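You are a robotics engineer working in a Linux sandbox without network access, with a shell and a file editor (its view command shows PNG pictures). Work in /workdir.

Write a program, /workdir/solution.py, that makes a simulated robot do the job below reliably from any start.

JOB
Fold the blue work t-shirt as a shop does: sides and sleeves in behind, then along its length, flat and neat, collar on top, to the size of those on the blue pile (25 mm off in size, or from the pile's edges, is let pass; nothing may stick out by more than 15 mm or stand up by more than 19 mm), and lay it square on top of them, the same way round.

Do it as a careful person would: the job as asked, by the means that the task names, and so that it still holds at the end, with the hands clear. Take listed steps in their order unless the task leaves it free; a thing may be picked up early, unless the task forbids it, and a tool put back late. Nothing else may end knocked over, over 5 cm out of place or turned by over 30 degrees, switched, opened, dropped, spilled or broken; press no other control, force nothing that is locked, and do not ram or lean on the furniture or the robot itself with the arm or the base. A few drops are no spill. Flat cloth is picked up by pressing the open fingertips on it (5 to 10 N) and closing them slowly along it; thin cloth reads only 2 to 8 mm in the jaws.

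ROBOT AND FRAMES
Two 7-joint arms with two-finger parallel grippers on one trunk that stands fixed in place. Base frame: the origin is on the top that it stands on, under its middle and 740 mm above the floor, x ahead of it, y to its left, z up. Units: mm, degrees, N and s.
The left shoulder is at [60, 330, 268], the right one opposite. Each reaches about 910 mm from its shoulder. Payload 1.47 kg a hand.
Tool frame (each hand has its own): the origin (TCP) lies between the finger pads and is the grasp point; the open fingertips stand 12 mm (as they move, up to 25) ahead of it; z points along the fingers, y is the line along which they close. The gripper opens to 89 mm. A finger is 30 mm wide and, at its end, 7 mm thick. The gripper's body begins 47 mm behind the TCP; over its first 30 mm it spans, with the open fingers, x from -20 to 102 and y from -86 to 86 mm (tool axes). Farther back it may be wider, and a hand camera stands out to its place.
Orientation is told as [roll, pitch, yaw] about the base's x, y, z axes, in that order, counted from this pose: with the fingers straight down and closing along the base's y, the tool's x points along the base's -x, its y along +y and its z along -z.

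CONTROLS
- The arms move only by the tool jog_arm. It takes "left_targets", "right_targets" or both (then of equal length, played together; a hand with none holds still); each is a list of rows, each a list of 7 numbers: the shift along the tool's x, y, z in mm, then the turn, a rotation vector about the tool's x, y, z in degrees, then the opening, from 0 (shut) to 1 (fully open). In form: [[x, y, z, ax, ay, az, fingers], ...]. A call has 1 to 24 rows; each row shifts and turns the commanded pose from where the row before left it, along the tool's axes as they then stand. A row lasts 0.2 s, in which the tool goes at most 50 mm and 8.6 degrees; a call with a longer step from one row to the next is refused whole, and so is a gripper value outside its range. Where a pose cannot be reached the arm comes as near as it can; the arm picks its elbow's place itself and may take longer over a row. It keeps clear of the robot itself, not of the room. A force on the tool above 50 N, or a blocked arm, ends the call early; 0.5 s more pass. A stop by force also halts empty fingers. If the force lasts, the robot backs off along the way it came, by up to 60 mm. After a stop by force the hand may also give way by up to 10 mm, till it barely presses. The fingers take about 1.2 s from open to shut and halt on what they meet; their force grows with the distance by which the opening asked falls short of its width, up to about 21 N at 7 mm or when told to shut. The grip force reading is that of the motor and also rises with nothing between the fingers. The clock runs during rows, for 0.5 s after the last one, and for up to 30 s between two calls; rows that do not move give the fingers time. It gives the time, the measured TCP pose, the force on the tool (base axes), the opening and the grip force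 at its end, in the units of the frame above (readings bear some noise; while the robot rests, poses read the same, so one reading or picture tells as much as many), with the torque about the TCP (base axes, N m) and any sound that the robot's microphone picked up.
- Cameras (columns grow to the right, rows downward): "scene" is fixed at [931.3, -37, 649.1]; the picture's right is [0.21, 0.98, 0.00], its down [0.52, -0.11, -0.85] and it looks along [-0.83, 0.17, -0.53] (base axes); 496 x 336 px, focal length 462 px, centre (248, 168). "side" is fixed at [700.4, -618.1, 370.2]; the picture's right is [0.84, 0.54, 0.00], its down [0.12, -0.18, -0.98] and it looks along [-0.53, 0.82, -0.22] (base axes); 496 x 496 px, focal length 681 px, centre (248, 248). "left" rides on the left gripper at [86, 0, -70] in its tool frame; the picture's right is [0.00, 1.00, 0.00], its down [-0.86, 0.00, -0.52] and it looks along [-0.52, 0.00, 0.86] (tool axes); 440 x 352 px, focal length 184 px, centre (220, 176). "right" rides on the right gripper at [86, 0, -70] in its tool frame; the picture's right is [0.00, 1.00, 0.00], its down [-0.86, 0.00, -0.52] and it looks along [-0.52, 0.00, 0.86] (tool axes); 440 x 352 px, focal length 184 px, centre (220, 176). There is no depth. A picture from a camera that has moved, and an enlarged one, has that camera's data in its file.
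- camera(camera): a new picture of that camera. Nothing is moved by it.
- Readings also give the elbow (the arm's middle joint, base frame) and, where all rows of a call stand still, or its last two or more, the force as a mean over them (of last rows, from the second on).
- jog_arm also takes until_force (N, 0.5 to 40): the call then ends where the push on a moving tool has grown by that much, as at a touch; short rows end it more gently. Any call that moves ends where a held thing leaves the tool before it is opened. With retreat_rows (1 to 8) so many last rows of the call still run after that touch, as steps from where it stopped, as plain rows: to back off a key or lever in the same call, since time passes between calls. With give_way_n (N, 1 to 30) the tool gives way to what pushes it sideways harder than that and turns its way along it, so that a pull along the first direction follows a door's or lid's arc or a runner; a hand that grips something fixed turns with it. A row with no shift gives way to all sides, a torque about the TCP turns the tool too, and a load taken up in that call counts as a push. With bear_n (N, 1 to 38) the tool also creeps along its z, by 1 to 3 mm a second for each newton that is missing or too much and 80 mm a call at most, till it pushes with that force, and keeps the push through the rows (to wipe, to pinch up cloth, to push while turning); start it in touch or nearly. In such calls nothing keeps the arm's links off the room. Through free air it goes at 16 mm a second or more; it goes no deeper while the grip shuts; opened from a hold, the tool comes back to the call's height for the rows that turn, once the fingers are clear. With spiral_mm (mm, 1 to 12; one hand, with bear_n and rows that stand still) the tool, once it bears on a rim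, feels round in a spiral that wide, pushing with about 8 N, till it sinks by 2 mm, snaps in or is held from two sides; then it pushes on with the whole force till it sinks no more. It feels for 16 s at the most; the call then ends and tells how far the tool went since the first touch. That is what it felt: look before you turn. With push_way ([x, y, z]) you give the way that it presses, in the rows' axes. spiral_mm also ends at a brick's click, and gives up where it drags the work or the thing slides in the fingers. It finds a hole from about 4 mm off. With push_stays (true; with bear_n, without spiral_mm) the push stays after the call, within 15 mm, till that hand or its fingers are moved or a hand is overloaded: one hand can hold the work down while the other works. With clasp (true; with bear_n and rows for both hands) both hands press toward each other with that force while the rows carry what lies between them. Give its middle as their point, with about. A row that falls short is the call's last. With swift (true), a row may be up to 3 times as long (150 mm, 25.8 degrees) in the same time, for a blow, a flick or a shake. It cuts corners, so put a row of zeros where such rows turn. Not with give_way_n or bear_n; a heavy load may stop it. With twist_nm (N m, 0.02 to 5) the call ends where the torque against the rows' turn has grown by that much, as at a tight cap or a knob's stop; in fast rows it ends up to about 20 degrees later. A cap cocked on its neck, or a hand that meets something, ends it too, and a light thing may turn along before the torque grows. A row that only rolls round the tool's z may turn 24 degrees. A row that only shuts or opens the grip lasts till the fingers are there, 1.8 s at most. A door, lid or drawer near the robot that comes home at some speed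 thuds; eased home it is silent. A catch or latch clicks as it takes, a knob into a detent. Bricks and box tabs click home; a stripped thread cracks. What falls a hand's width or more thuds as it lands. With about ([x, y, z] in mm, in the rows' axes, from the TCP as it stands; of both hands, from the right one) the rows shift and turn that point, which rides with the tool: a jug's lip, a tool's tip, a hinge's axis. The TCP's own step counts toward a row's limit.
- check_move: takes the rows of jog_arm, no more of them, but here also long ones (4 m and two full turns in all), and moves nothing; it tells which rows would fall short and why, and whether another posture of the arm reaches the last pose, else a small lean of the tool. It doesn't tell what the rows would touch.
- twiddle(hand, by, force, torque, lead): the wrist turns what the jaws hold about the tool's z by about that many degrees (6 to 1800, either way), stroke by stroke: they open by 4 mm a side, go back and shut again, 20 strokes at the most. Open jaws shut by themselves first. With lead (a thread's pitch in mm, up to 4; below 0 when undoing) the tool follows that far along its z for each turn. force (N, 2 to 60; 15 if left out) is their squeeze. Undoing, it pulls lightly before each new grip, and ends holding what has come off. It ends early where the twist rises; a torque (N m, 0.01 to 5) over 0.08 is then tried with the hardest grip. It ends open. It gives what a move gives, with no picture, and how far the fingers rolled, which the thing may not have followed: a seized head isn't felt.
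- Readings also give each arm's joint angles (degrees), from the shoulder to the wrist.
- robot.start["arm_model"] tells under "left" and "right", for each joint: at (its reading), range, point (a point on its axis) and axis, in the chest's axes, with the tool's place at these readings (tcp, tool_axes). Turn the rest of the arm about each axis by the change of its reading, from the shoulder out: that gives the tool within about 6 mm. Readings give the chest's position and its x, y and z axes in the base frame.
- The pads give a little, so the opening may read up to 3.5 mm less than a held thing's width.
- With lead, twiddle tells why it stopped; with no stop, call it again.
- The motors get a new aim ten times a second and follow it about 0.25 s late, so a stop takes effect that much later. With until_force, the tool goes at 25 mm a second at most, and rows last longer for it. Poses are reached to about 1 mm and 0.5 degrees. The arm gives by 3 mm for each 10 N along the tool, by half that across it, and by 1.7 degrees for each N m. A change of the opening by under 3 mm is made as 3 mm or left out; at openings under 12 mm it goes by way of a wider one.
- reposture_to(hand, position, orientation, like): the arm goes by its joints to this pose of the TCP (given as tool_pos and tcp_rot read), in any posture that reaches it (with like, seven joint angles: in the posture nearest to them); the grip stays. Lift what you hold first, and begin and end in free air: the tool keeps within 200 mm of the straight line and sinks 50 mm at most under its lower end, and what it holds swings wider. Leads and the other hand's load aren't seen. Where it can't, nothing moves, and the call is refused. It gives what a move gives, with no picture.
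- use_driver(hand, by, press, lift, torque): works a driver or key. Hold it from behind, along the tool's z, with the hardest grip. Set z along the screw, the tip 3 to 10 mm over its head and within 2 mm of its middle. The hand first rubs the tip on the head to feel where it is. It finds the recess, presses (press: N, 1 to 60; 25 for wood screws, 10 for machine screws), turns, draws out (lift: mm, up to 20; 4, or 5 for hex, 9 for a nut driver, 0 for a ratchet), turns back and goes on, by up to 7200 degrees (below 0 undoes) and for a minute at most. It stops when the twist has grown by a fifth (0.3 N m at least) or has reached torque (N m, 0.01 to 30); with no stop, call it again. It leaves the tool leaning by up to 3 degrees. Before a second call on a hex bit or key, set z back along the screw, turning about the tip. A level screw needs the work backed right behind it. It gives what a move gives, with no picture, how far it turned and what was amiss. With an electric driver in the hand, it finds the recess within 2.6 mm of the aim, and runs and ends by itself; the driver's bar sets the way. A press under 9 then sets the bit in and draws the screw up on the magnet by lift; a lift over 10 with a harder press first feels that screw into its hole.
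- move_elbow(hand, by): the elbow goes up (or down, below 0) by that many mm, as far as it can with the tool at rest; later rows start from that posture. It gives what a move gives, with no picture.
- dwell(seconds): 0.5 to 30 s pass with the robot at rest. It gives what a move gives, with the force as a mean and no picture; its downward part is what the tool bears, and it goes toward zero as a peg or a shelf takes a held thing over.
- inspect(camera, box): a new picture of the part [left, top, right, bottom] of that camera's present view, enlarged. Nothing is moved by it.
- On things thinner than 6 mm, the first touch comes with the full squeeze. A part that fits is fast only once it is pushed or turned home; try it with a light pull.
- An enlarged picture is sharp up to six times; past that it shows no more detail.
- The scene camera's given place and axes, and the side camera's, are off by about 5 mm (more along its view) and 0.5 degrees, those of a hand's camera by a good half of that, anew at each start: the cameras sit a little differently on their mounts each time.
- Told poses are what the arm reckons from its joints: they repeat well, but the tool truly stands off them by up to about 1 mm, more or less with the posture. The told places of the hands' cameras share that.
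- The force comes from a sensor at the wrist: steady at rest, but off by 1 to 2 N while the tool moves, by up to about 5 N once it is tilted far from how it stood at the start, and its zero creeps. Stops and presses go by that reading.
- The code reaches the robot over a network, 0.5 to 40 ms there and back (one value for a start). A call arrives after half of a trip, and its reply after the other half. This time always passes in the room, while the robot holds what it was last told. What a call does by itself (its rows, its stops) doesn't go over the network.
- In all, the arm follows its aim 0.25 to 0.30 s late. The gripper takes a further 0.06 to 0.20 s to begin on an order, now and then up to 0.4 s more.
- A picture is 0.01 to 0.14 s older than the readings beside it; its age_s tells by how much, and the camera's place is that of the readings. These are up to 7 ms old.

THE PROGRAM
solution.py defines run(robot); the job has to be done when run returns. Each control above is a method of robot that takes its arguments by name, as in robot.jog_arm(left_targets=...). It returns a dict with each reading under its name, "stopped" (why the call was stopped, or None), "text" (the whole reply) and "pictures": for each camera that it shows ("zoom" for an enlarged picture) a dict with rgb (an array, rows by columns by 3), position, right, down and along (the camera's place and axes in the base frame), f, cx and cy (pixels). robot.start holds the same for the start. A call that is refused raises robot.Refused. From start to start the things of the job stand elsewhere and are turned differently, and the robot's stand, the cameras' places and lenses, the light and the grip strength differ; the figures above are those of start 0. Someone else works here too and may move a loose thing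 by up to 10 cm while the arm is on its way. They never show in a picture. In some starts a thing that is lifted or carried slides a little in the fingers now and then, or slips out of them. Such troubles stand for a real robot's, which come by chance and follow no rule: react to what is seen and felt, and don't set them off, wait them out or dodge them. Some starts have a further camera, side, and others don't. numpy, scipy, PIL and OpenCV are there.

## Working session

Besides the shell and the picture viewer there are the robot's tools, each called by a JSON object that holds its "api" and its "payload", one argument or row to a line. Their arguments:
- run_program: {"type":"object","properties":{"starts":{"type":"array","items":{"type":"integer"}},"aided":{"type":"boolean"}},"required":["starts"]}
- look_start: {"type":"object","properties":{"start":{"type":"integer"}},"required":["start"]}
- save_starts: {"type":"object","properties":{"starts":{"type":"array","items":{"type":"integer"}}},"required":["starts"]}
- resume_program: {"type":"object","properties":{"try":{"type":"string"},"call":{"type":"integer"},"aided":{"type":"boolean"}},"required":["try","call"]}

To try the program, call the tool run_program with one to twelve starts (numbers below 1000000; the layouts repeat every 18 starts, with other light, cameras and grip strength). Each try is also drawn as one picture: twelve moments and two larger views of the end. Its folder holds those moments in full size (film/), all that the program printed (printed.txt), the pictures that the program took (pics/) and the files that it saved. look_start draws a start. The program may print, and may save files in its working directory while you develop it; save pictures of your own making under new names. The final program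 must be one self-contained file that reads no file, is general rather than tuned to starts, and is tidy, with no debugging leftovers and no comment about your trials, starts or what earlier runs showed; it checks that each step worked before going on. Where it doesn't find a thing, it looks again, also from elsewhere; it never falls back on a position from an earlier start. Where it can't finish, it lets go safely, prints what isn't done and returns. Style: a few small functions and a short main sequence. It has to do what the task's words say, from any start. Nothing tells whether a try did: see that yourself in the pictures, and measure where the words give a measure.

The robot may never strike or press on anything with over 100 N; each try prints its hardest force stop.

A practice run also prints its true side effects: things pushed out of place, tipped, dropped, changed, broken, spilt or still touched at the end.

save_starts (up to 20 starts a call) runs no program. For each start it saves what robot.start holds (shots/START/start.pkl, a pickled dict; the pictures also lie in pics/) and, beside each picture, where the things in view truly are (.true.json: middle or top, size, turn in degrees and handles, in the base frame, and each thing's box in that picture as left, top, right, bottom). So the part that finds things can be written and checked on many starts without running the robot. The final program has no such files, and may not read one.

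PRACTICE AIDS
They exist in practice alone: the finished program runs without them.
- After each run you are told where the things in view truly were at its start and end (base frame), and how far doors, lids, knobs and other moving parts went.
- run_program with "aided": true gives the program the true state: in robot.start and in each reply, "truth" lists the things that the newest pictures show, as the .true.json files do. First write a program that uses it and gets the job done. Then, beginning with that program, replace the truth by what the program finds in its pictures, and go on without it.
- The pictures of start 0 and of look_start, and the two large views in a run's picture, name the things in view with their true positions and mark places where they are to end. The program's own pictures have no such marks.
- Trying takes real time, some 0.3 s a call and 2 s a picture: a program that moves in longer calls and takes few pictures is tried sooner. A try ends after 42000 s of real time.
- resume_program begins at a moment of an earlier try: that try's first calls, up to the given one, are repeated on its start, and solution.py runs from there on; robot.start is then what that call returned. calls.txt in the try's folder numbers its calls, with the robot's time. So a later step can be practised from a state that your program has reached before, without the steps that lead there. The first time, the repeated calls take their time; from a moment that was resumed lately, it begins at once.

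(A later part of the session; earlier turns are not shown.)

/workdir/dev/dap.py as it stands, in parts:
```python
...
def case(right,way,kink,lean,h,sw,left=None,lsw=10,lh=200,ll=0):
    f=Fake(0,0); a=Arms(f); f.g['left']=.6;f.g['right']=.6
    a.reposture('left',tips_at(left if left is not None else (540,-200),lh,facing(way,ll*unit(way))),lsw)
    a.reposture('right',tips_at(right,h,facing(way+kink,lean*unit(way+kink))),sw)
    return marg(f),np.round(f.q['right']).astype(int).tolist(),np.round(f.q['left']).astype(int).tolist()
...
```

View /workdir/dev/o.png

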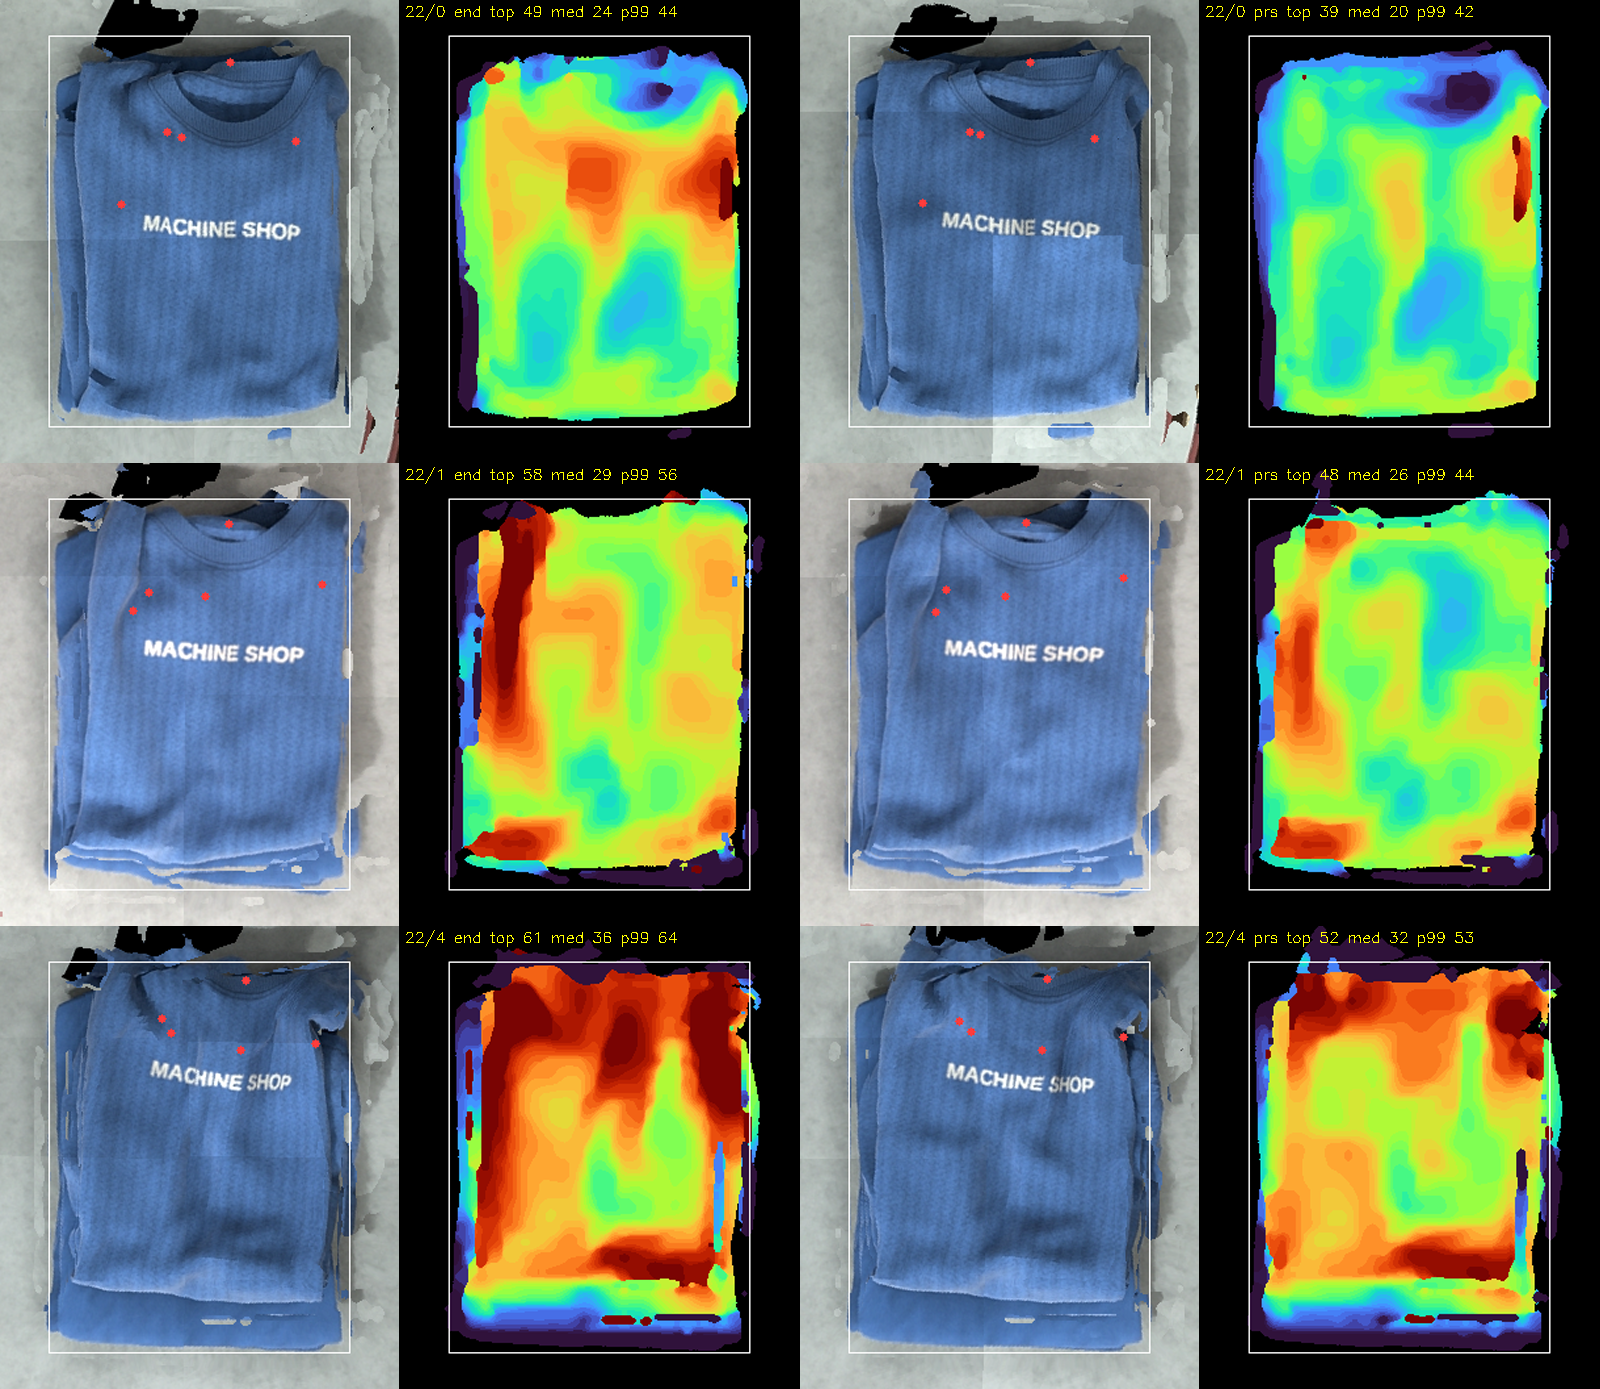

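```bash
cd /workdir/dev; cat > dap2.py <<'E'
from dap import *
R=(222,-140); L=np.array([228,-278]); way=-88
for lean in (48,42,36):
  for h in (15,60,120):
    print('lean',lean,'h',h,[ (sw,case(R,way,0,lean,h,sw,L,25,max(h-10,5))[0][0][0],) for sw in (-40,10,60,100)])
for lsw in (-60,-30,0,25,50,80,110):
    print('lsw',lsw,case(R,way,0,46,60,25,L,lsw,50))
for lsw in (-60,-30,0,25,50,80,110):
    print('park lsw',lsw,case(R,way,0,46,100,25,None,lsw))
E
python3 dap2.py
```

```text
lean 48 h 15 [(-40, (48, 'Lsho-Rfore')), (10, (51, 'Lsho-Rfore')), (60, (4, 'Lfore-Rfore')), (100, (12, 'Lcol-Rf2'))]
lean 48 h 60 [(-40, (39, 'Lsho-Rf2')), (10, (28, 'Lsho-Rf2')), (60, (-7, 'Lsho-Rf2')), (100, (16, 'Lcol-Rf2'))]
lean 48 h 120 [(-40, (-2, 'Lsho-Rf2')), (10, (-13, 'Lsho-Rf2')), (60, (-24, 'Lsho-Rf2')), (100, (-5, 'Lsho-Rf2'))]
lean 42 h 15 [(-40, (65, 'Lsho-Rwri')), (10, (66, 'Lw2-Rcam')), (60, (7, 'Lfore-Rfore')), (100, (30, 'Lcol-Rf2'))]
lean 42 h 60 [(-40, (47, 'Lsho-Rf2')), (10, (36, 'Lsho-Rf2')), (60, (7, 'Lsho-Rf2')), (100, (21, 'Lsho-Rf2'))]
lean 42 h 120 [(-40, (12, 'Lsho-Rf2')), (10, (5, 'Lsho-Rf2')), (60, (-2, 'Lsho-Rf2')), (100, (9, 'Lsho-Rf2'))]
lean 36 h 15 [(-40, (55, 'Lw2-Rcam')), (10, (55, 'Lw2-Rcam')), (60, (8, 'Lfore-Rfore')), (100, (43, 'Lsho-Rf2'))]
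lean 36 h 60 [(-40, (54, 'Lw2-Rcam')), (10, (47, 'Lfore-Rwri')), (60, (13, 'Lfore-Rfore')), (100, (29, 'Lsho-Rf2'))]
lean 36 h 120 [(-40, (31, 'Lsho-Rf2')), (10, (27, 'Lsho-Rf2')), (60, (21, 'Lfore-Rfore')), (100, (29, 'Lsho-Rf2'))]
lsw -60 (([(-36, 'Lfore-Rfore'), (37, 'Lf2-Rfore'), (50, 'Lcol-Rf2')], (88, 'f2')), [61, 30, 25, 111, -46, 82, 153], [109, 27, -60, 126, 34, 45, -16])
lsw -30 (([(15, 'Lfore-Rfore'), (50, 'Lcol-Rf2'), (71, 'Lw2-Rcam')], (88, 'f2')), [61, 30, 25, 111, -46, 82, 153], [80, 16, -30, 127, 12, 40, -1])
lsw 0 (([(38, 'Lfore-Rfore'), (48, 'Lsho-Rf2'), (50, 'Lcol-Rf2')], (88, 'f2')), [61, 30, 25, 111, -46, 82, 153], [51, 14, 0, 128, 0, 39, 8])
lsw 25 (([(23, 'Lsho-Rf2'), (34, 'Lup2-Rf2'), (50, 'Lcol-Rf2')], (88, 'f2')), [61, 30, 25, 111, -46, 82, 153], [26, 15, 25, 127, -10, 39, 15])
lsw 50 (([(11, 'Lsho-Rf2'), (19, 'Lup2-Rf2'), (38, 'Lsho-Rfore')], (88, 'f2')), [61, 30, 25, 111, -46, 82, 153], [2, 21, 50, 127, -24, 42, 25])
lsw 80 (([(16, 'Lsho-Rf2'), (25, 'Lup2-Rf2'), (32, 'Lsho-Rfore')], (88, 'f2')), [61, 30, 25, 111, -46, 82, 153], [-21, 52, 80, 123, -60, 63, 48])
lsw 110 (([(-70, 'Lfore-Rfore'), (10, 'Lf2-Rfore'), (36, 'Lup2-Rwri')], (88, 'f2')), [61, 30, 25, 111, -46, 82, 153], [-63, -37, 110, 124, 46, 52, -24])
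park lsw -60 (([(43, 'Lcol-Rf2'), (47, 'Lsho-Rf2'), (68, 'Lup2-Rf2')], (85, 'f2')), [61, 25, 25, 110, -44, 85, 150], [71, 1, -60, 117, 1, 63, -33])
park lsw -30 (([(13, 'Lsho-Rf2'), (26, 'Lup2-Rf2'), (43, 'Lcol-Rf2')], (85, 'f2')), [61, 25, 25, 110, -44, 85, 150], [41, 1, -30, 117, 0, 63, -32])
park lsw 0 (([(-15, 'Lsho-Rf2'), (-8, 'Lup2-Rf2'), (43, 'Lcol-Rf2')], (85, 'f2')), [61, 25, 25, 110, -44, 85, 150], [11, 1, 0, 117, 0, 63, -32])
park lsw 25 (([(-15, 'Lsho-Rf2'), (-8, 'Lup2-Rf2'), (39, 'Lsho-Rw2')], (85, 'f2')), [61, 25, 25, 110, -44, 85, 150], [-14, 1, 25, 117, 0, 63, -32])
park lsw 50 (([(7, 'Lsho-Rf2'), (18, 'Lup2-Rf2'), (41, 'Lsho-Rw2')], (85, 'f2')), [61, 25, 25, 110, -44, 85, 150], [-39, 1, 50, 117, -1, 63, -31])
park lsw 80 (([(42, 'Lsho-Rf2'), (43, 'Lcol-Rf2'), (59, 'Lup2-Rf2')], (85, 'f2')), [61, 25, 25, 110, -44, 85, 150], [-68, 4, 80, 117, -4, 63, -29])
park lsw 110 (([(43, 'Lcol-Rf2'), (53, 'Lsho-Rf2'), (101, 'Lup2-Rf2')], (85, 'f2')), [61, 25, 25, 110, -44, 85, 150], [-100, -2, 110, 117, 2, 63, -34])
```

```bash
cd /workdir/dev; ls; ls src; wc -l src/*.py; cat mk.sh; cat src/var.py; cat src/wrap.py
```

```text
conv18.py
corners.py
dap.py
dap2.py
e1.py
e2.py
e3.py
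fake.py
fake2.py
fin.py
fitctl.py
hm.py
keys.py
lc.py
lg.sh
lib.py
m_left.png
m_right.png
m_scene.png
mk.sh
mont.py
o.png
o1.png
o2.png
o3.png
reach.py
scan.py
show.sh
sp.py
src
st.py
t1.py
t2.py
tv.py
v.py
wd.py
core.py
core_old.py
dev.py
exp1.py
expD.py
expE.py
main.py
main_021.py
main_facedown.py
main_faceup.py
probe.py
see.py
var.py
wrap.py
wrap_facedown.py
wrap_faceup.py
   157 src/core.py
   157 src/core_old.py
    62 src/dev.py
   164 src/exp1.py
    58 src/expD.py
    46 src/expE.py
   624 src/main.py
   624 src/main_021.py
   659 src/main_facedown.py
   593 src/main_faceup.py
    31 src/probe.py
    38 src/see.py
     4 src/var.py
   104 src/wrap.py
    98 src/wrap_facedown.py
    92 src/wrap_faceup.py
  3511 total
#!/bin/bash
cd /workdir/dev; cat "$@" > ../solution.py; python3 -m py_compile ../solution.py && wc -l ../solution.py; rm -rf ../__pycache__
SNAP=['lay_on_pile']
VAR={0:dict(press=20),1:dict(tension=65,press=20),2:dict(rise=65,near=55,far=50),3:dict(tension=30,rise=65),4:dict(tension=65,rise=20,press=35),
     6:dict(hem_top=1.0,hang=15),7:dict(over=(45,45),share=.2,near=78,far=72),8:dict(over=(90,90),hang=15,step=20),9:dict(back=0,start=190),14:dict(low=35,step=48),
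     15:dict(lean=5,side_open=.55,open=.6),12:dict(tension=85,rise=50)}


# ---------------------------------------------------------------- development logging
import time as _time, pickle as _pickle
def UV(p): return (BENCH.T@np.array([*p[:3]] if len(p)>2 else [*p,0],float))
def _work(rep):
    w=[x for x in rep.get('truth') or [] if 'work' in x['name']]
    return w[0] if w else None
_A=Arms
class Arms(_A):
    tag=''
    def __init__(s,robot):
        if 'arm_model' not in robot.start: print('no arm model')
        super().__init__(robot); s.t0=_time.time(); s.n=0; s.real=type(robot).__name__!='Fake'
        s.opening={h:(0. if s.state[h+'_gripper_width']<11 else min(1,s.state[h+'_gripper_width']/88.9)) for h in HANDS}
        globals()['_arms']=s
    def log(s,*a):
        if s.real:
            with open('log.txt','a') as f: print(*a,file=f)
        elif s.robot.verbose: print('   #',*a) if not str(a[0])[:1].isdigit() and 'pic' not in str(a[0]) else None
    def call(s,control,**kw):
        try: r=super().call(control,**kw)
        except s.robot.Refused as e:
            s.log('REFUSED',control,str(e)[:300]); raise
        s.n+=1
        if control in('camera','inspect'):
            w=_work(r); f=[x for x in r.get('truth') or [] if 'folded' in x['name']]
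            s.log('   pic',s.n,kw['camera'],*( [[UV(c).round().astype(int).tolist() for c in w['own_corners']+[w['neck']]],'top',w['top_z']] if w else []),*[f"pile{UV(x['centre']).round().astype(int).tolist()}/{x['yaw']-45:.0f}" for x in f])
        else:
            l=s.state
            s.log(f"{s.n} {s.tag} t{l['time']} r{_time.time()-s.t0:.0f}",*[f"|{h[0]} {s.tips(h).round().astype(int).tolist()} F{UV(l[h+'_wrist_force']).round(1).tolist()} w{l[h+'_gripper_width']} q{np.round(l[h+'_joint angles']).astype(int).tolist()}" for h in HANDS], r.get('stopped') or '', r.get('text','')[r.get('text','').find('short')-80:][:200].replace('\n',' ') if 'short' in r.get('text','') else '')
        return r
def _tagged(name):
    f=globals()[name]
    def g(arms,*a,**k):
        old=arms.tag; arms.tag=name
        if not arms.real: arms.robot.tag=name; arms.robot.before(name,*a)
        try: r=f(arms,*a,**k)
        except Trouble as t: arms.log('TROUBLE',name,t); raise
        if not arms.real: arms.robot.after(name,*a); arms.robot.tag=old
        arms.tag=old
        if name=='find_pile':
            arms.log('PILE',r.origin.round(1),round(r.way-90,1),round(r.width),round(r.length))
            if not a or a[0] is None: _vary(arms,r); arms.home=r
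        if name=='push_pile': arms.log('PUSH',np.round(a[1:]))
        if name in STEREO:
            arms.reposture('left',tips_at((750,-100),250,facing(-20)))
            stereo(arms,np.array([250.,-200]),0,0,name[5:9],'right',[((u,v),100 if u<200 else 70) for u,v in ((-20,-150),(0,-280),(140,-290),(130,-140),(280,-130),(290,-280),(440,-270),(430,-120),(540,-190))])
        return r
    globals()[name]=g
for _n in 'find_pile find_shirt spread fold_wall_side fold_front_side push_pile lay_on_pile let_go'.split(): _tagged(_n)
STEREO=['fold_wall_side','fold_front_side']
_carry=carry
def carry(arms,stations,step=48):
    try: _carry(arms,stations,step)
    finally:
        if arms.tag in SNAP: snap(arms)
_shots=[]
def stereo(arms,centre,rot,base,tag,hand,views):
    Z=[]; old=arms.tag; arms.tag='stereo'
    if not arms.real: arms.robot.tag='stereo'
    for i,(c,yaw) in enumerate(views):
        axes=facing(yaw,31*unit(yaw))
        pose=(np.array([*(c-45*unit(yaw)),base+310])-axes@CAMERA,axes,1)
        if i==0: arms.reposture(hand,pose); arms.move(**{hand:[pose]})
        else: arms.move(**{hand:[pose]})
        if arms.real:
            r=arms.call('inspect',camera=hand,box=[60,10,380,266]); Z.append({k:np.array(v) for k,v in r['pictures']['zoom'].items()})
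    if arms.real:
        w=_work(r); f=[x for x in r.get('truth') or [] if 'folded' in x['name']]
        if f and base>0: centre,rot=UV(f[0]['centre'])[:2],f[0]['yaw']-45
        _shots.append(dict(tag=tag,centre=centre,rot=rot,base=base,Z=Z,work=w)); _pickle.dump(_shots,open('stereo.pkl','wb'))
    arms.tag=old
def snap(arms):
    if arms.real:
        for c in ('scene','side'):
            try: arms.call('camera',camera=c)
            except arms.robot.Refused: pass
_check=check_result
def check_result(arms,pile):
    arms.tag='check'
    if not arms.real: arms.robot.tag='check'
    try: return _check(arms,pile)
    finally:
        views=[(pile.at(a,c),-60) for a,c in ((130,70),(130,-70),(10,-70),(10,70),(-100,70),(-100,-70))]
        stereo(arms,pile.origin,pile.way-90,39,'end','left',views)
        if V.get('press'):
            arms.tag='press'; ax=facing(pile.way-180)
            arms.reposture('left',tips_at(pile.at(90,90),160,ax))
            for a,c in ((90,90),(90,0),(90,-90),(40,-90),(40,0),(40,90)):
                arms.move(left=[tips_at(pile.at(a,c),105,ax,.5),tips_at(pile.at(a,c),60,ax,.5)])
                arms.rows({'left':[[0,0,0,0,0,0,.5]]*3},bear_n=V['press'])
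                arms.move(left=[tips_at(pile.at(a,c),105,ax,.5)])
            stereo(arms,pile.origin,pile.way-90,39,'prs','left',views)
_LAY={0:(699,-64,0),1:(771,-83,9),2:(785,-115,2),3:(797,-101,2),4:(713,-97,3),5:(784,-33,-9),6:(794,-86,18),7:(785,-112,-6),8:(783,-107,-1),9:(801,-135,5),10:(776,-104,-9),11:(769,-88,-6),12:(784,-108,-12),13:(794,-46,-2),14:(776,-94,2),15:(776,-54,1),16:(690,-65,16),17:(769,-37,0)}
def _vary(arms,pile):
    d={k:np.linalg.norm([*(pile.origin-p[:2]),3*(pile.way-90-p[2])]) for k,p in _LAY.items()}; k=min(d,key=d.get)
    if d[k]>12: k=12
    V.update(VAR.get(k,{})); arms.log('LAYOUT',k,V)
SNAP=[]; VAR={}

_drape=drape
def drape(pile,span):
    S=_drape(pile,span); _arms.log('DRAPE span',round(span),[(round(np.degrees(np.arccos(-s['right'][1][2,2]))),round(overreach('right',s['right']))) for s in S]); return S
```

```bash
cd /workdir/dev; sed -n 1,420p src/main.py
```

```text
"""Folds the blue t-shirt as a shop does and lays it on the blue pile.

The shirt is drawn flat over the bench's front edge, face up. Each side is lifted along its fold line and laid
down on its own sleeve. The strip is then lifted across its middle and draped onto the pile, collar on top.
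All places are in bench coordinates: u along the bench, v toward the wall, z up from its top.
"""
import cv2
import numpy as np
from scipy import ndimage
from scipy.spatial.transform import Rotation

HANDS = ('left', 'right')
BENCH = Rotation.from_euler('z', 45, degrees=True).as_matrix()   # the bench's axes in the base frame
DOWN = np.diag([-1., 1., -1.])
BASE = {'left': np.array([276., 191.]), 'right': np.array([-191., -276.])}
PLACES = np.dstack(np.meshgrid(np.arange(-200., 1060, 2), np.arange(-354., 260, 2)))   # the top, every 2 mm
CAMERA = np.array([86., 0., -70.])   # a hand's camera in its tool frame
TIP = 25          # how far the shut fingertips stand ahead of the TCP
PILE_TOP = 39
AXIS = 5          # the way that the shirt points while its sides are folded
SIDE = 240        # from the shirt's middle to its side seams
SLEEVE = 345      # and to its sleeves' ends
V = dict(tension=45, last=4, half=(138, 132), over=(70, 70), share=0.3, margin=10, low=20, lean=20, hem_top=0.45, wall=-62, drag_step=48,
         rise=40, back=5, side_open=0.45, side_force=9,
         near=66, far=62, pinch_lean=48, kink=14, open=0.7, force=9, hang=5, longer=24, step=36, start=150, bias=8,
         turn=12, end=22, end_z=17)


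class Trouble(Exception):
    """A step did not work."""


# ---------------------------------------------------------------- geometry

def unit(degrees):
    return np.array([np.cos(np.radians(degrees)), np.sin(np.radians(degrees))])


def heading(way):
    return np.degrees(np.arctan2(way[1], way[0]))


def wrap(degrees):
    return (degrees + 180) % 360 - 180


def facing(yaw, lean=(0, 0)):
    """Tool axes: fingers down with the camera toward yaw, then leant by so many degrees toward u and v."""
    tilt = Rotation.from_rotvec([lean[1], -lean[0], 0], degrees=True)
    return (tilt * Rotation.from_euler('z', yaw + 180, degrees=True)).as_matrix() @ DOWN


def tips_at(place, height, axes, opening=None):
    """The pose that has the fingertips at a place and height."""
    return np.array([*place, height], float) - TIP * axes[:, 2], axes, opening


def overreach(hand, pose):
    """By how much a pose lies beyond the stretched arm."""
    fingers = pose[1][:, 2]
    wrist = pose[0] - 269 * fingers - [*BASE[hand], 268]
    along = wrist @ fingers
    return np.hypot(along, np.linalg.norm(wrist - along * fingers) - 76) - 625


def reaching(hand, place, height, yaw, lean):
    """The pose that has the fingertips at a place and height, leant outward by as much more as the arm needs."""
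    for more in range(0, 47, 2):
        pose = tips_at(place, height, facing(yaw, lean + more * unit(heading(place - BASE[hand]))))
        if overreach(hand, pose) < -20:
            break
    return pose


def back_lean(hand, place, way):
    """The lean against `way` that keeps a wrist off its own shoulder, with the fingertips at a place."""
    for lean in range(4, 26):
        if np.linalg.norm(place + (269 + TIP) * unit(lean)[1] * unit(way) - BASE[hand]) > 220:
            break
    return -lean * unit(way)


# ---------------------------------------------------------------- the arms

class Chain:
    """One arm's kinematics."""

    def __init__(self, start, hand):
        model, chest = start['arm_model'][hand], np.array(start['chest position'])
        self.at = np.array(model['at'])
        self.points = (model['point'] + chest) @ BENCH
        self.axes = np.array(model['axis']) @ BENCH
        self.tcp = (model['tcp'] + chest) @ BENCH
        self.tool = BENCH.T @ np.array(model['tool_axes']).T

    def forward(self, angles):
        """The tool's position and axes, and each joint's point and axis."""
        turn, shift, points, axes = np.eye(3), np.zeros(3), [], []
        for point, axis, angle in zip(self.points, self.axes, np.radians(angles - self.at)):
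            points.append(turn @ point + shift)
            axes.append(turn @ axis)
            turn = turn @ cv2.Rodrigues(axis * angle)[0]
            shift = points[-1] - turn @ point
        return turn @ self.tcp + shift, turn @ self.tool, np.array(points), np.array(axes)

    def solve(self, position, tool, angles):
        """Joint angles for a pose, with the third joint left as given."""
        angles, free = np.array(angles, float), np.arange(7) != 2
        for _ in range(80):
            at, turn, points, axes = self.forward(angles)
            error = np.r_[(position - at) / 250, cv2.Rodrigues(tool @ turn.T)[0].ravel()]
            jacobian = np.vstack([np.cross(axes, at - points).T / 250, axes.T]) * free
            change = np.degrees(jacobian.T @ np.linalg.solve(jacobian @ jacobian.T + 0.002 * np.eye(6), error))
            angles += change / max(1, np.abs(change).max() / 15)
            if np.abs(change).max() < 0.05:
                break
        return angles


class Arms:
    """The robot's controls in bench coordinates. A pose is (position, axes, opening); None keeps a part."""

    def __init__(self, robot):
        self.robot = robot
        self.state = robot.start
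        self.opening = {hand: 1. for hand in HANDS}
        self.chain = {hand: Chain(robot.start, hand) for hand in HANDS}

    def call(self, control, **arguments):
        reply = getattr(self.robot, control)(**arguments)
        if 'left_tool_pos' in reply:
            self.state = reply
        return reply

    def pose(self, hand):
        turn = Rotation.from_euler('xyz', self.state[hand + '_tcp_rot'], degrees=True).as_matrix()
        return BENCH.T @ self.state[hand + '_tool_pos'], BENCH.T @ turn @ DOWN, self.opening[hand]

    def tips(self, hand):
        position, axes, _ = self.pose(hand)
        return position + TIP * axes[:, 2]

    def holds(self, hand, thickness=1.5):
        return self.opening[hand] == 0 and self.state[hand + '_gripper_width'] > thickness

    def rows(self, rows, **options):
        """Plays rows for one hand or both."""
        for first in range(0, len(next(iter(rows.values()))), 24):
            part = {hand: np.array(r[first:first + 24], float).tolist() for hand, r in rows.items()}
            reply = self.call('jog_arm', **{hand + '_targets': r for hand, r in part.items()}, **options)
            self.opening.update({hand: r[-1][6] for hand, r in part.items()})
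            if reply['stopped']:
                raise Trouble(reply['stopped'])

    def move(self, step=48, **ways):
        """Takes the hands through their lists of poses together, in straight lines."""
        now = {hand: self.pose(hand) for hand in ways}
        rows = {hand: [] for hand in ways}
        for goals in zip(*ways.values()):
            legs, count = {}, 1
            for hand, goal in zip(ways, goals):
                goal = [old if new is None else new for old, new in zip(now[hand], goal)]
                turn = Rotation.from_matrix(now[hand][1].T @ goal[1]).as_rotvec(degrees=True)
                legs[hand] = now[hand], goal[0] - now[hand][0], turn, goal[2]
                count = max(count, np.linalg.norm(legs[hand][1]) / step, np.linalg.norm(turn) / 8.4)
                now[hand] = goal
            count = int(np.ceil(count))
            for hand, ((_, axes, opening), shift, turn, final) in legs.items():
                for k in range(count):
                    axes_k = axes @ Rotation.from_rotvec(turn * k / count, degrees=True).as_matrix()
                    rows[hand].append([*(axes_k.T @ shift / count), *(turn / count),
                                       np.interp(k + 1, [0, count], [opening, final])])
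        self.rows(rows)

    def set_fingers(self, hands, opening):
        self.rows({hand: [[0, 0, 0, 0, 0, 0, opening]] for hand in hands})

    def reposture(self, hand, pose, swivel=0):
        """Goes to a pose by the joints, ending with the elbow up and the wrist unwound."""
        position, axes = pose[:2]
        bearing = heading(position[:2] - BASE[hand])
        side = -1 if hand == 'left' else 1
        roll = wrap(bearing - heading(axes[:, 1]) - 90)
        guess = [side * (bearing + 45) - swivel, 0, swivel, 110, 0, 60, side * roll]
        try:
            reply = self.call('reposture_to', hand=hand, position=(BENCH @ position).tolist(),
                              orientation=Rotation.from_matrix(BENCH @ axes @ DOWN).as_euler('xyz', degrees=True).tolist(),
                              like=self.chain[hand].solve(position, axes, guess).tolist())
        except self.robot.Refused:
            return self.move(**{hand: [(position, axes, None)]})
        if reply['stopped']:
            raise Trouble(reply['stopped'])

    def top_view(self, hand, level):
        """The colour that a hand's camera sees at each of PLACES, for what lies at that level; black out of view."""
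        picture = self.call('camera', camera=hand)['pictures'][hand]
        rays = np.dstack([PLACES, np.full(PLACES.shape[:2], level)]) @ BENCH.T - picture['position']
        scale = picture['f'] / np.maximum(rays @ picture['along'], 1)
        column = picture['cx'] - 0.5 + scale * (rays @ picture['right'])
        row = picture['cy'] - 0.5 + scale * (rays @ picture['down'])
        above_fingers = picture['rgb'][:int(picture['cy']) + 32].astype(np.float32) + 1
        return cv2.remap(above_fingers, column.astype(np.float32), row.astype(np.float32), cv2.INTER_LINEAR)

    def look(self, hand, place, height, level):
        """A top view from right above a place."""
        yaw = {'left': -75, 'right': 100}[hand]
        axes = facing(yaw, 31 * unit(yaw))
        self.reposture(hand, (np.array([*place, height]) - axes @ CAMERA, axes))
        return self.top_view(hand, level)


# ---------------------------------------------------------------- seeing

def is_blue(colours):
    red, blue = colours[..., 0], colours[..., 2]
    return blue - red > 0.16 * (blue + red + 40)


def largest(mask):
    """The largest patch of a mask, with its holes filled."""
    labels, _ = ndimage.label(ndimage.binary_opening(mask, iterations=2))
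    return ndimage.binary_fill_holes(labels == 1 + np.argmax(np.bincount(labels.ravel(), minlength=2)[1:]))


class Shape:
    """A patch seen from above, measured from an origin: along `way`, toward its collar, and across, to the left."""

    def __init__(self, mask, origin=None, way=0):
        self.mask, self.points, self.origin, self.way = mask, PLACES[mask], origin, way

    def at(self, along, across):
        return self.origin + along * unit(self.way) + across * unit(self.way + 90)

    def local(self, places):
        return (places - self.origin) @ unit(self.way), (places - self.origin) @ unit(self.way + 90)

    @staticmethod
    def outermost(sign, values, others, lanes):
        found = [(sign * values[np.abs(others - lane) < 3]).max(initial=-np.inf) for lane in np.ravel(lanes)]
        if not np.isfinite(found).all():
            raise Trouble('the cloth does not have the outline that it should')
        return sign * np.reshape(found, np.shape(lanes))

    def end(self, sign, across):
        """How far along it the collar end (1) or the other end (-1) lies."""
        return self.outermost(sign, *self.local(self.points), across)

    def side(self, sign, along):
        """How far across it the left (1) or the right (-1) edge lies."""
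        return self.outermost(sign, *self.local(self.points)[::-1], along)

    def align(self, signs, first, last):
        """Turns `way` to run with a stretch of one edge or both."""
        along = np.linspace(first, last, 25)
        edges = [np.column_stack([along, self.side(sign, along)]).astype(np.float32) for sign in signs]
        self.way += np.mean([heading(cv2.fitLine(edge, cv2.DIST_HUBER, 2, 0.01, 0.001)[:2, 0]) for edge in edges])


class Pile(Shape):
    """The pile, measured from its middle. Once its size is known, the far side and the folded end place it."""

    def __init__(self, colours, known):
        super().__init__(largest(is_blue(colours) & (PLACES[..., 0] > 415)), way=90)
        if len(self.points) < 15000:
            raise Trouble('the pile is not in view')
        self.origin = self.points[self.points[:, 0] > self.points[:, 0].max() - 260].mean(0)
        for _ in range(2):
            self.align([-1], -100, 80)
        far_way = self.way
        if known:
            self.way += known.flare
        else:
            self.align([-1, 1], -120, 80)
        self.flare = self.way - far_way
        lanes = np.linspace(-120, 80, 21)
        far = np.median(self.side(-1, lanes))
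        fold = np.median(self.end(-1, far + np.arange(40, 200, 10)))
        collar = self.end(1, far + np.arange(20, 200, 4))
        self.width = known.width if known else np.median(self.side(1, lanes)) - far
        self.length = known.length if known else collar.max() - fold
        self.origin = self.at(fold + self.length / 2, far + self.width / 2)
        if not (240 < self.width < 310 and 310 < self.length < 390 and abs(collar.max() - fold - self.length) < 20):
            raise Trouble('the pile is not in view')
        if collar[0] > collar.max() - 8:
            raise Trouble("the pile's collars do not face the wall")

    def covers(self, places, margin):
        along, across = self.local(places)
        return (np.abs(along) < self.length / 2 + 30) & (across < self.width / 2 + margin) & (across > -self.width)


def find_print(colours, mask):
    """The middle of the lettering on the chest and the way across it, if all of it shows."""
    letters = ndimage.binary_erosion(mask, iterations=6) & ~is_blue(colours)
    points = PLACES[largest(ndimage.binary_dilation(letters, iterations=6)) & letters]
    if len(points) > 40:
        across = heading(np.linalg.eigh(np.cov(points.T))[1][:, 1]) % 180
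        first, last = np.percentile(points @ unit(across), [1, 99])
        if 120 < last - first < 200:
            return points.mean(0) + ((first + last) / 2 - points.mean(0) @ unit(across)) * unit(across), across - 90
    return None, 0


def find_pile(arms, known=None):
    for place in ((770, 60), (720, 0), (810, 110)):
        try:
            return Pile(arms.look('left', place, 500, PILE_TOP - 4), known)
        except Trouble as trouble:
            reason = trouble
    raise reason


def find_shirt(arms, pile, level=6):
    """The shirt on the bench, measured from the lettering on its chest, if that shows."""
    for shift in ((0, 0), (50, 25), (-30, -25)):
        collar_end = arms.look('left', np.add((560, 80), shift), 440, level)
        hem_end = arms.look('right', np.add((200, -295), shift), 440, level)
        colours = np.where(PLACES[..., :1] > 310, collar_end, hem_end)
        mask = largest(is_blue(colours) & ~pile.covers(PLACES, 8))
        if mask.sum() > 15000:
            return Shape(mask, *find_print(colours, mask))
    raise Trouble('the shirt is not in view')


def heap_corners(heap):
    """Where to pinch the sleeve, farthest from the heap's point, and the hem corner beside it; and the heap's way."""
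    hull = cv2.convexHull(heap.points.astype(np.float32))[:, 0]
    chords = np.linalg.norm(hull[:, None] - hull, axis=2)
    ends = hull[list(np.unravel_index(chords.argmax(), chords.shape))]
    sleeve, point = sorted(ends, key=lambda end: np.linalg.norm(end - heap.points.mean(0)))
    way = heading(point - sleeve)
    beside = heap.points[(heap.points - sleeve) @ unit(way - 90) > 70]
    if not (480 < chords.max() < 620 and abs(way) < 50 and len(beside)):
        raise Trouble('no sleeve and hem corner lie free')
    hem = beside[np.argmax(beside @ unit(way - 135))]

    def inside(corner, radius):
        return heap.points[np.linalg.norm(heap.points - corner, axis=1) < radius].mean(0)
    return inside(sleeve, 60) + 6 * unit(way + 90), inside(hem, 42) + 3 * unit(way + 90), way


# ---------------------------------------------------------------- handling cloth

def approach(arms, spots, shirt, pile, swivels):
    """Brings the hands over their spots, given as (place, axes), and makes sure that the shirt still lies as seen."""
    for hand, (place, axes) in spots.items():
        arms.reposture(hand, tips_at(place, 120, axes), swivels[hand])
    for hand, (place, _) in spots.items():
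        colours = arms.top_view(hand, 6)
        near = (np.linalg.norm(PLACES - place, axis=-1) < 90) & (colours.min(-1) >= 1) & ~pile.covers(PLACES, 20)
        if np.mean(is_blue(colours)[near] != shirt.mask[near]) > 0.2:
            raise Trouble('the shirt has been moved')


def pinch(arms, spots, opening, layers, force=9):
    """Presses the open fingertips on the cloth and closes them along it, wider if they miss some of the layers."""
    for wider in (opening, opening + 0.1, opening + 0.2):
        arms.move(step=30, **{hand: [tips_at(place, 60, axes, wider), tips_at(place, 5 + 15 * abs(axes[2, 0]), axes)]
                              for hand, (place, axes) in spots.items()})
        closing = [[0, 0, 0, 0, 0, 0, now] for now in np.linspace(wider, 0, round(wider * 10))]
        arms.rows({hand: closing for hand in spots}, bear_n=force)
        spots = {hand: spot for hand, spot in spots.items() if not arms.holds(hand, 1.6 * layers + 0.1)}
        if not spots:
            return True
        if wider < opening + 0.15:
            arms.set_fingers(spots, 0.25)
    return all(arms.holds(hand) for hand in spots)


def carry(arms, stations, step=48):
    """Takes the cloth through stations, each a pose for either hand."""
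    arms.move(step, **{hand: [station[hand] for station in stations] for hand in HANDS})
    if not all(arms.holds(hand) for hand in HANDS):
        raise Trouble('the cloth slipped out of the fingers')


def release(arms, away=(0, 0), opening=0.3):
    """Opens the fingers and draws them off the cloth."""
    arms.set_fingers(HANDS, opening)
    drawn = {hand: arms.pose(hand)[0] - 35 * arms.pose(hand)[1][:, 2] for hand in HANDS}
    arms.move(**{hand: [(drawn[hand], None, None), (drawn[hand] + [*away, 60], None, None)] for hand in HANDS})


def abreast(right, way, span, height, left_axes, right_axes, rise=0):
    """A station with the right fingertips at a place and the left ones a span from there."""
    return {'left': tips_at(right + span * unit(way), height + rise, left_axes),
            'right': tips_at(right, height, right_axes)}


def astride(right, height, way, span, lean, kink=0, tilt=0):
    """A station with a fold running from the right fingertips to the left ones. The right hand leans along it."""
    line = Rotation.from_euler('ZY', [way, -tilt], degrees=True).as_matrix()
    left = np.array([*right, height]) + span * line[:, 0]
    swung = Rotation.from_euler('z', kink, degrees=True).as_matrix()
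    poses = [tips_at(left[:2], left[2], line @ facing(0, (more, 0))) for more in range(0, 40, 2)]
    return {'left': next((pose for pose in poses if overreach('left', pose) < -10), poses[-1]),
            'right': tips_at(right, height + 12 * unit(lean)[1], swung @ line @ facing(0, (lean, 0)))}


# ---------------------------------------------------------------- the steps

def push_pile(arms, pile, travel, turn=0):
    """Slides the pile sideways, toward the right arm or (below 0) away from it, and turns it by pushing off centre."""
    sign = np.sign(travel)
    along = np.clip(14400 * np.radians(turn) / travel, -100, 100)
    turn = np.degrees(along * travel / 14400)

    def pusher(share, gap, height, lean):
        way = pile.way + share * turn
        middle = pile.origin + share * travel * unit(pile.way + 90 + share * turn / 2)
        inward = way + sign * 90
        place = middle + along * unit(way) - (pile.width / 2 + 22 + gap + max(-lean, 0) / 2) * unit(inward)
        return tips_at(place, height + 15 * abs(unit(lean)[1]), facing(inward + 180, lean * unit(inward)), 0.7)
    lean = next((lean for lean in range(15, -40, -2) if overreach('left', pusher(0, 25, 0, lean)) < -5), -40)
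    arms.reposture('left', pusher(0, 25, 130, lean))
    for step, poses in ((30, [pusher(0, 25, 100, lean), pusher(0, 25, 0, lean)]),
                        (12, [pusher(share, 0, 0, lean) for share in (0, 0.5, 1)]),
                        (30, [pusher(1, 25, 10, lean)]), (48, [pusher(1, 25, 140, lean)])):
        try:
            arms.move(step, left=poses)
```

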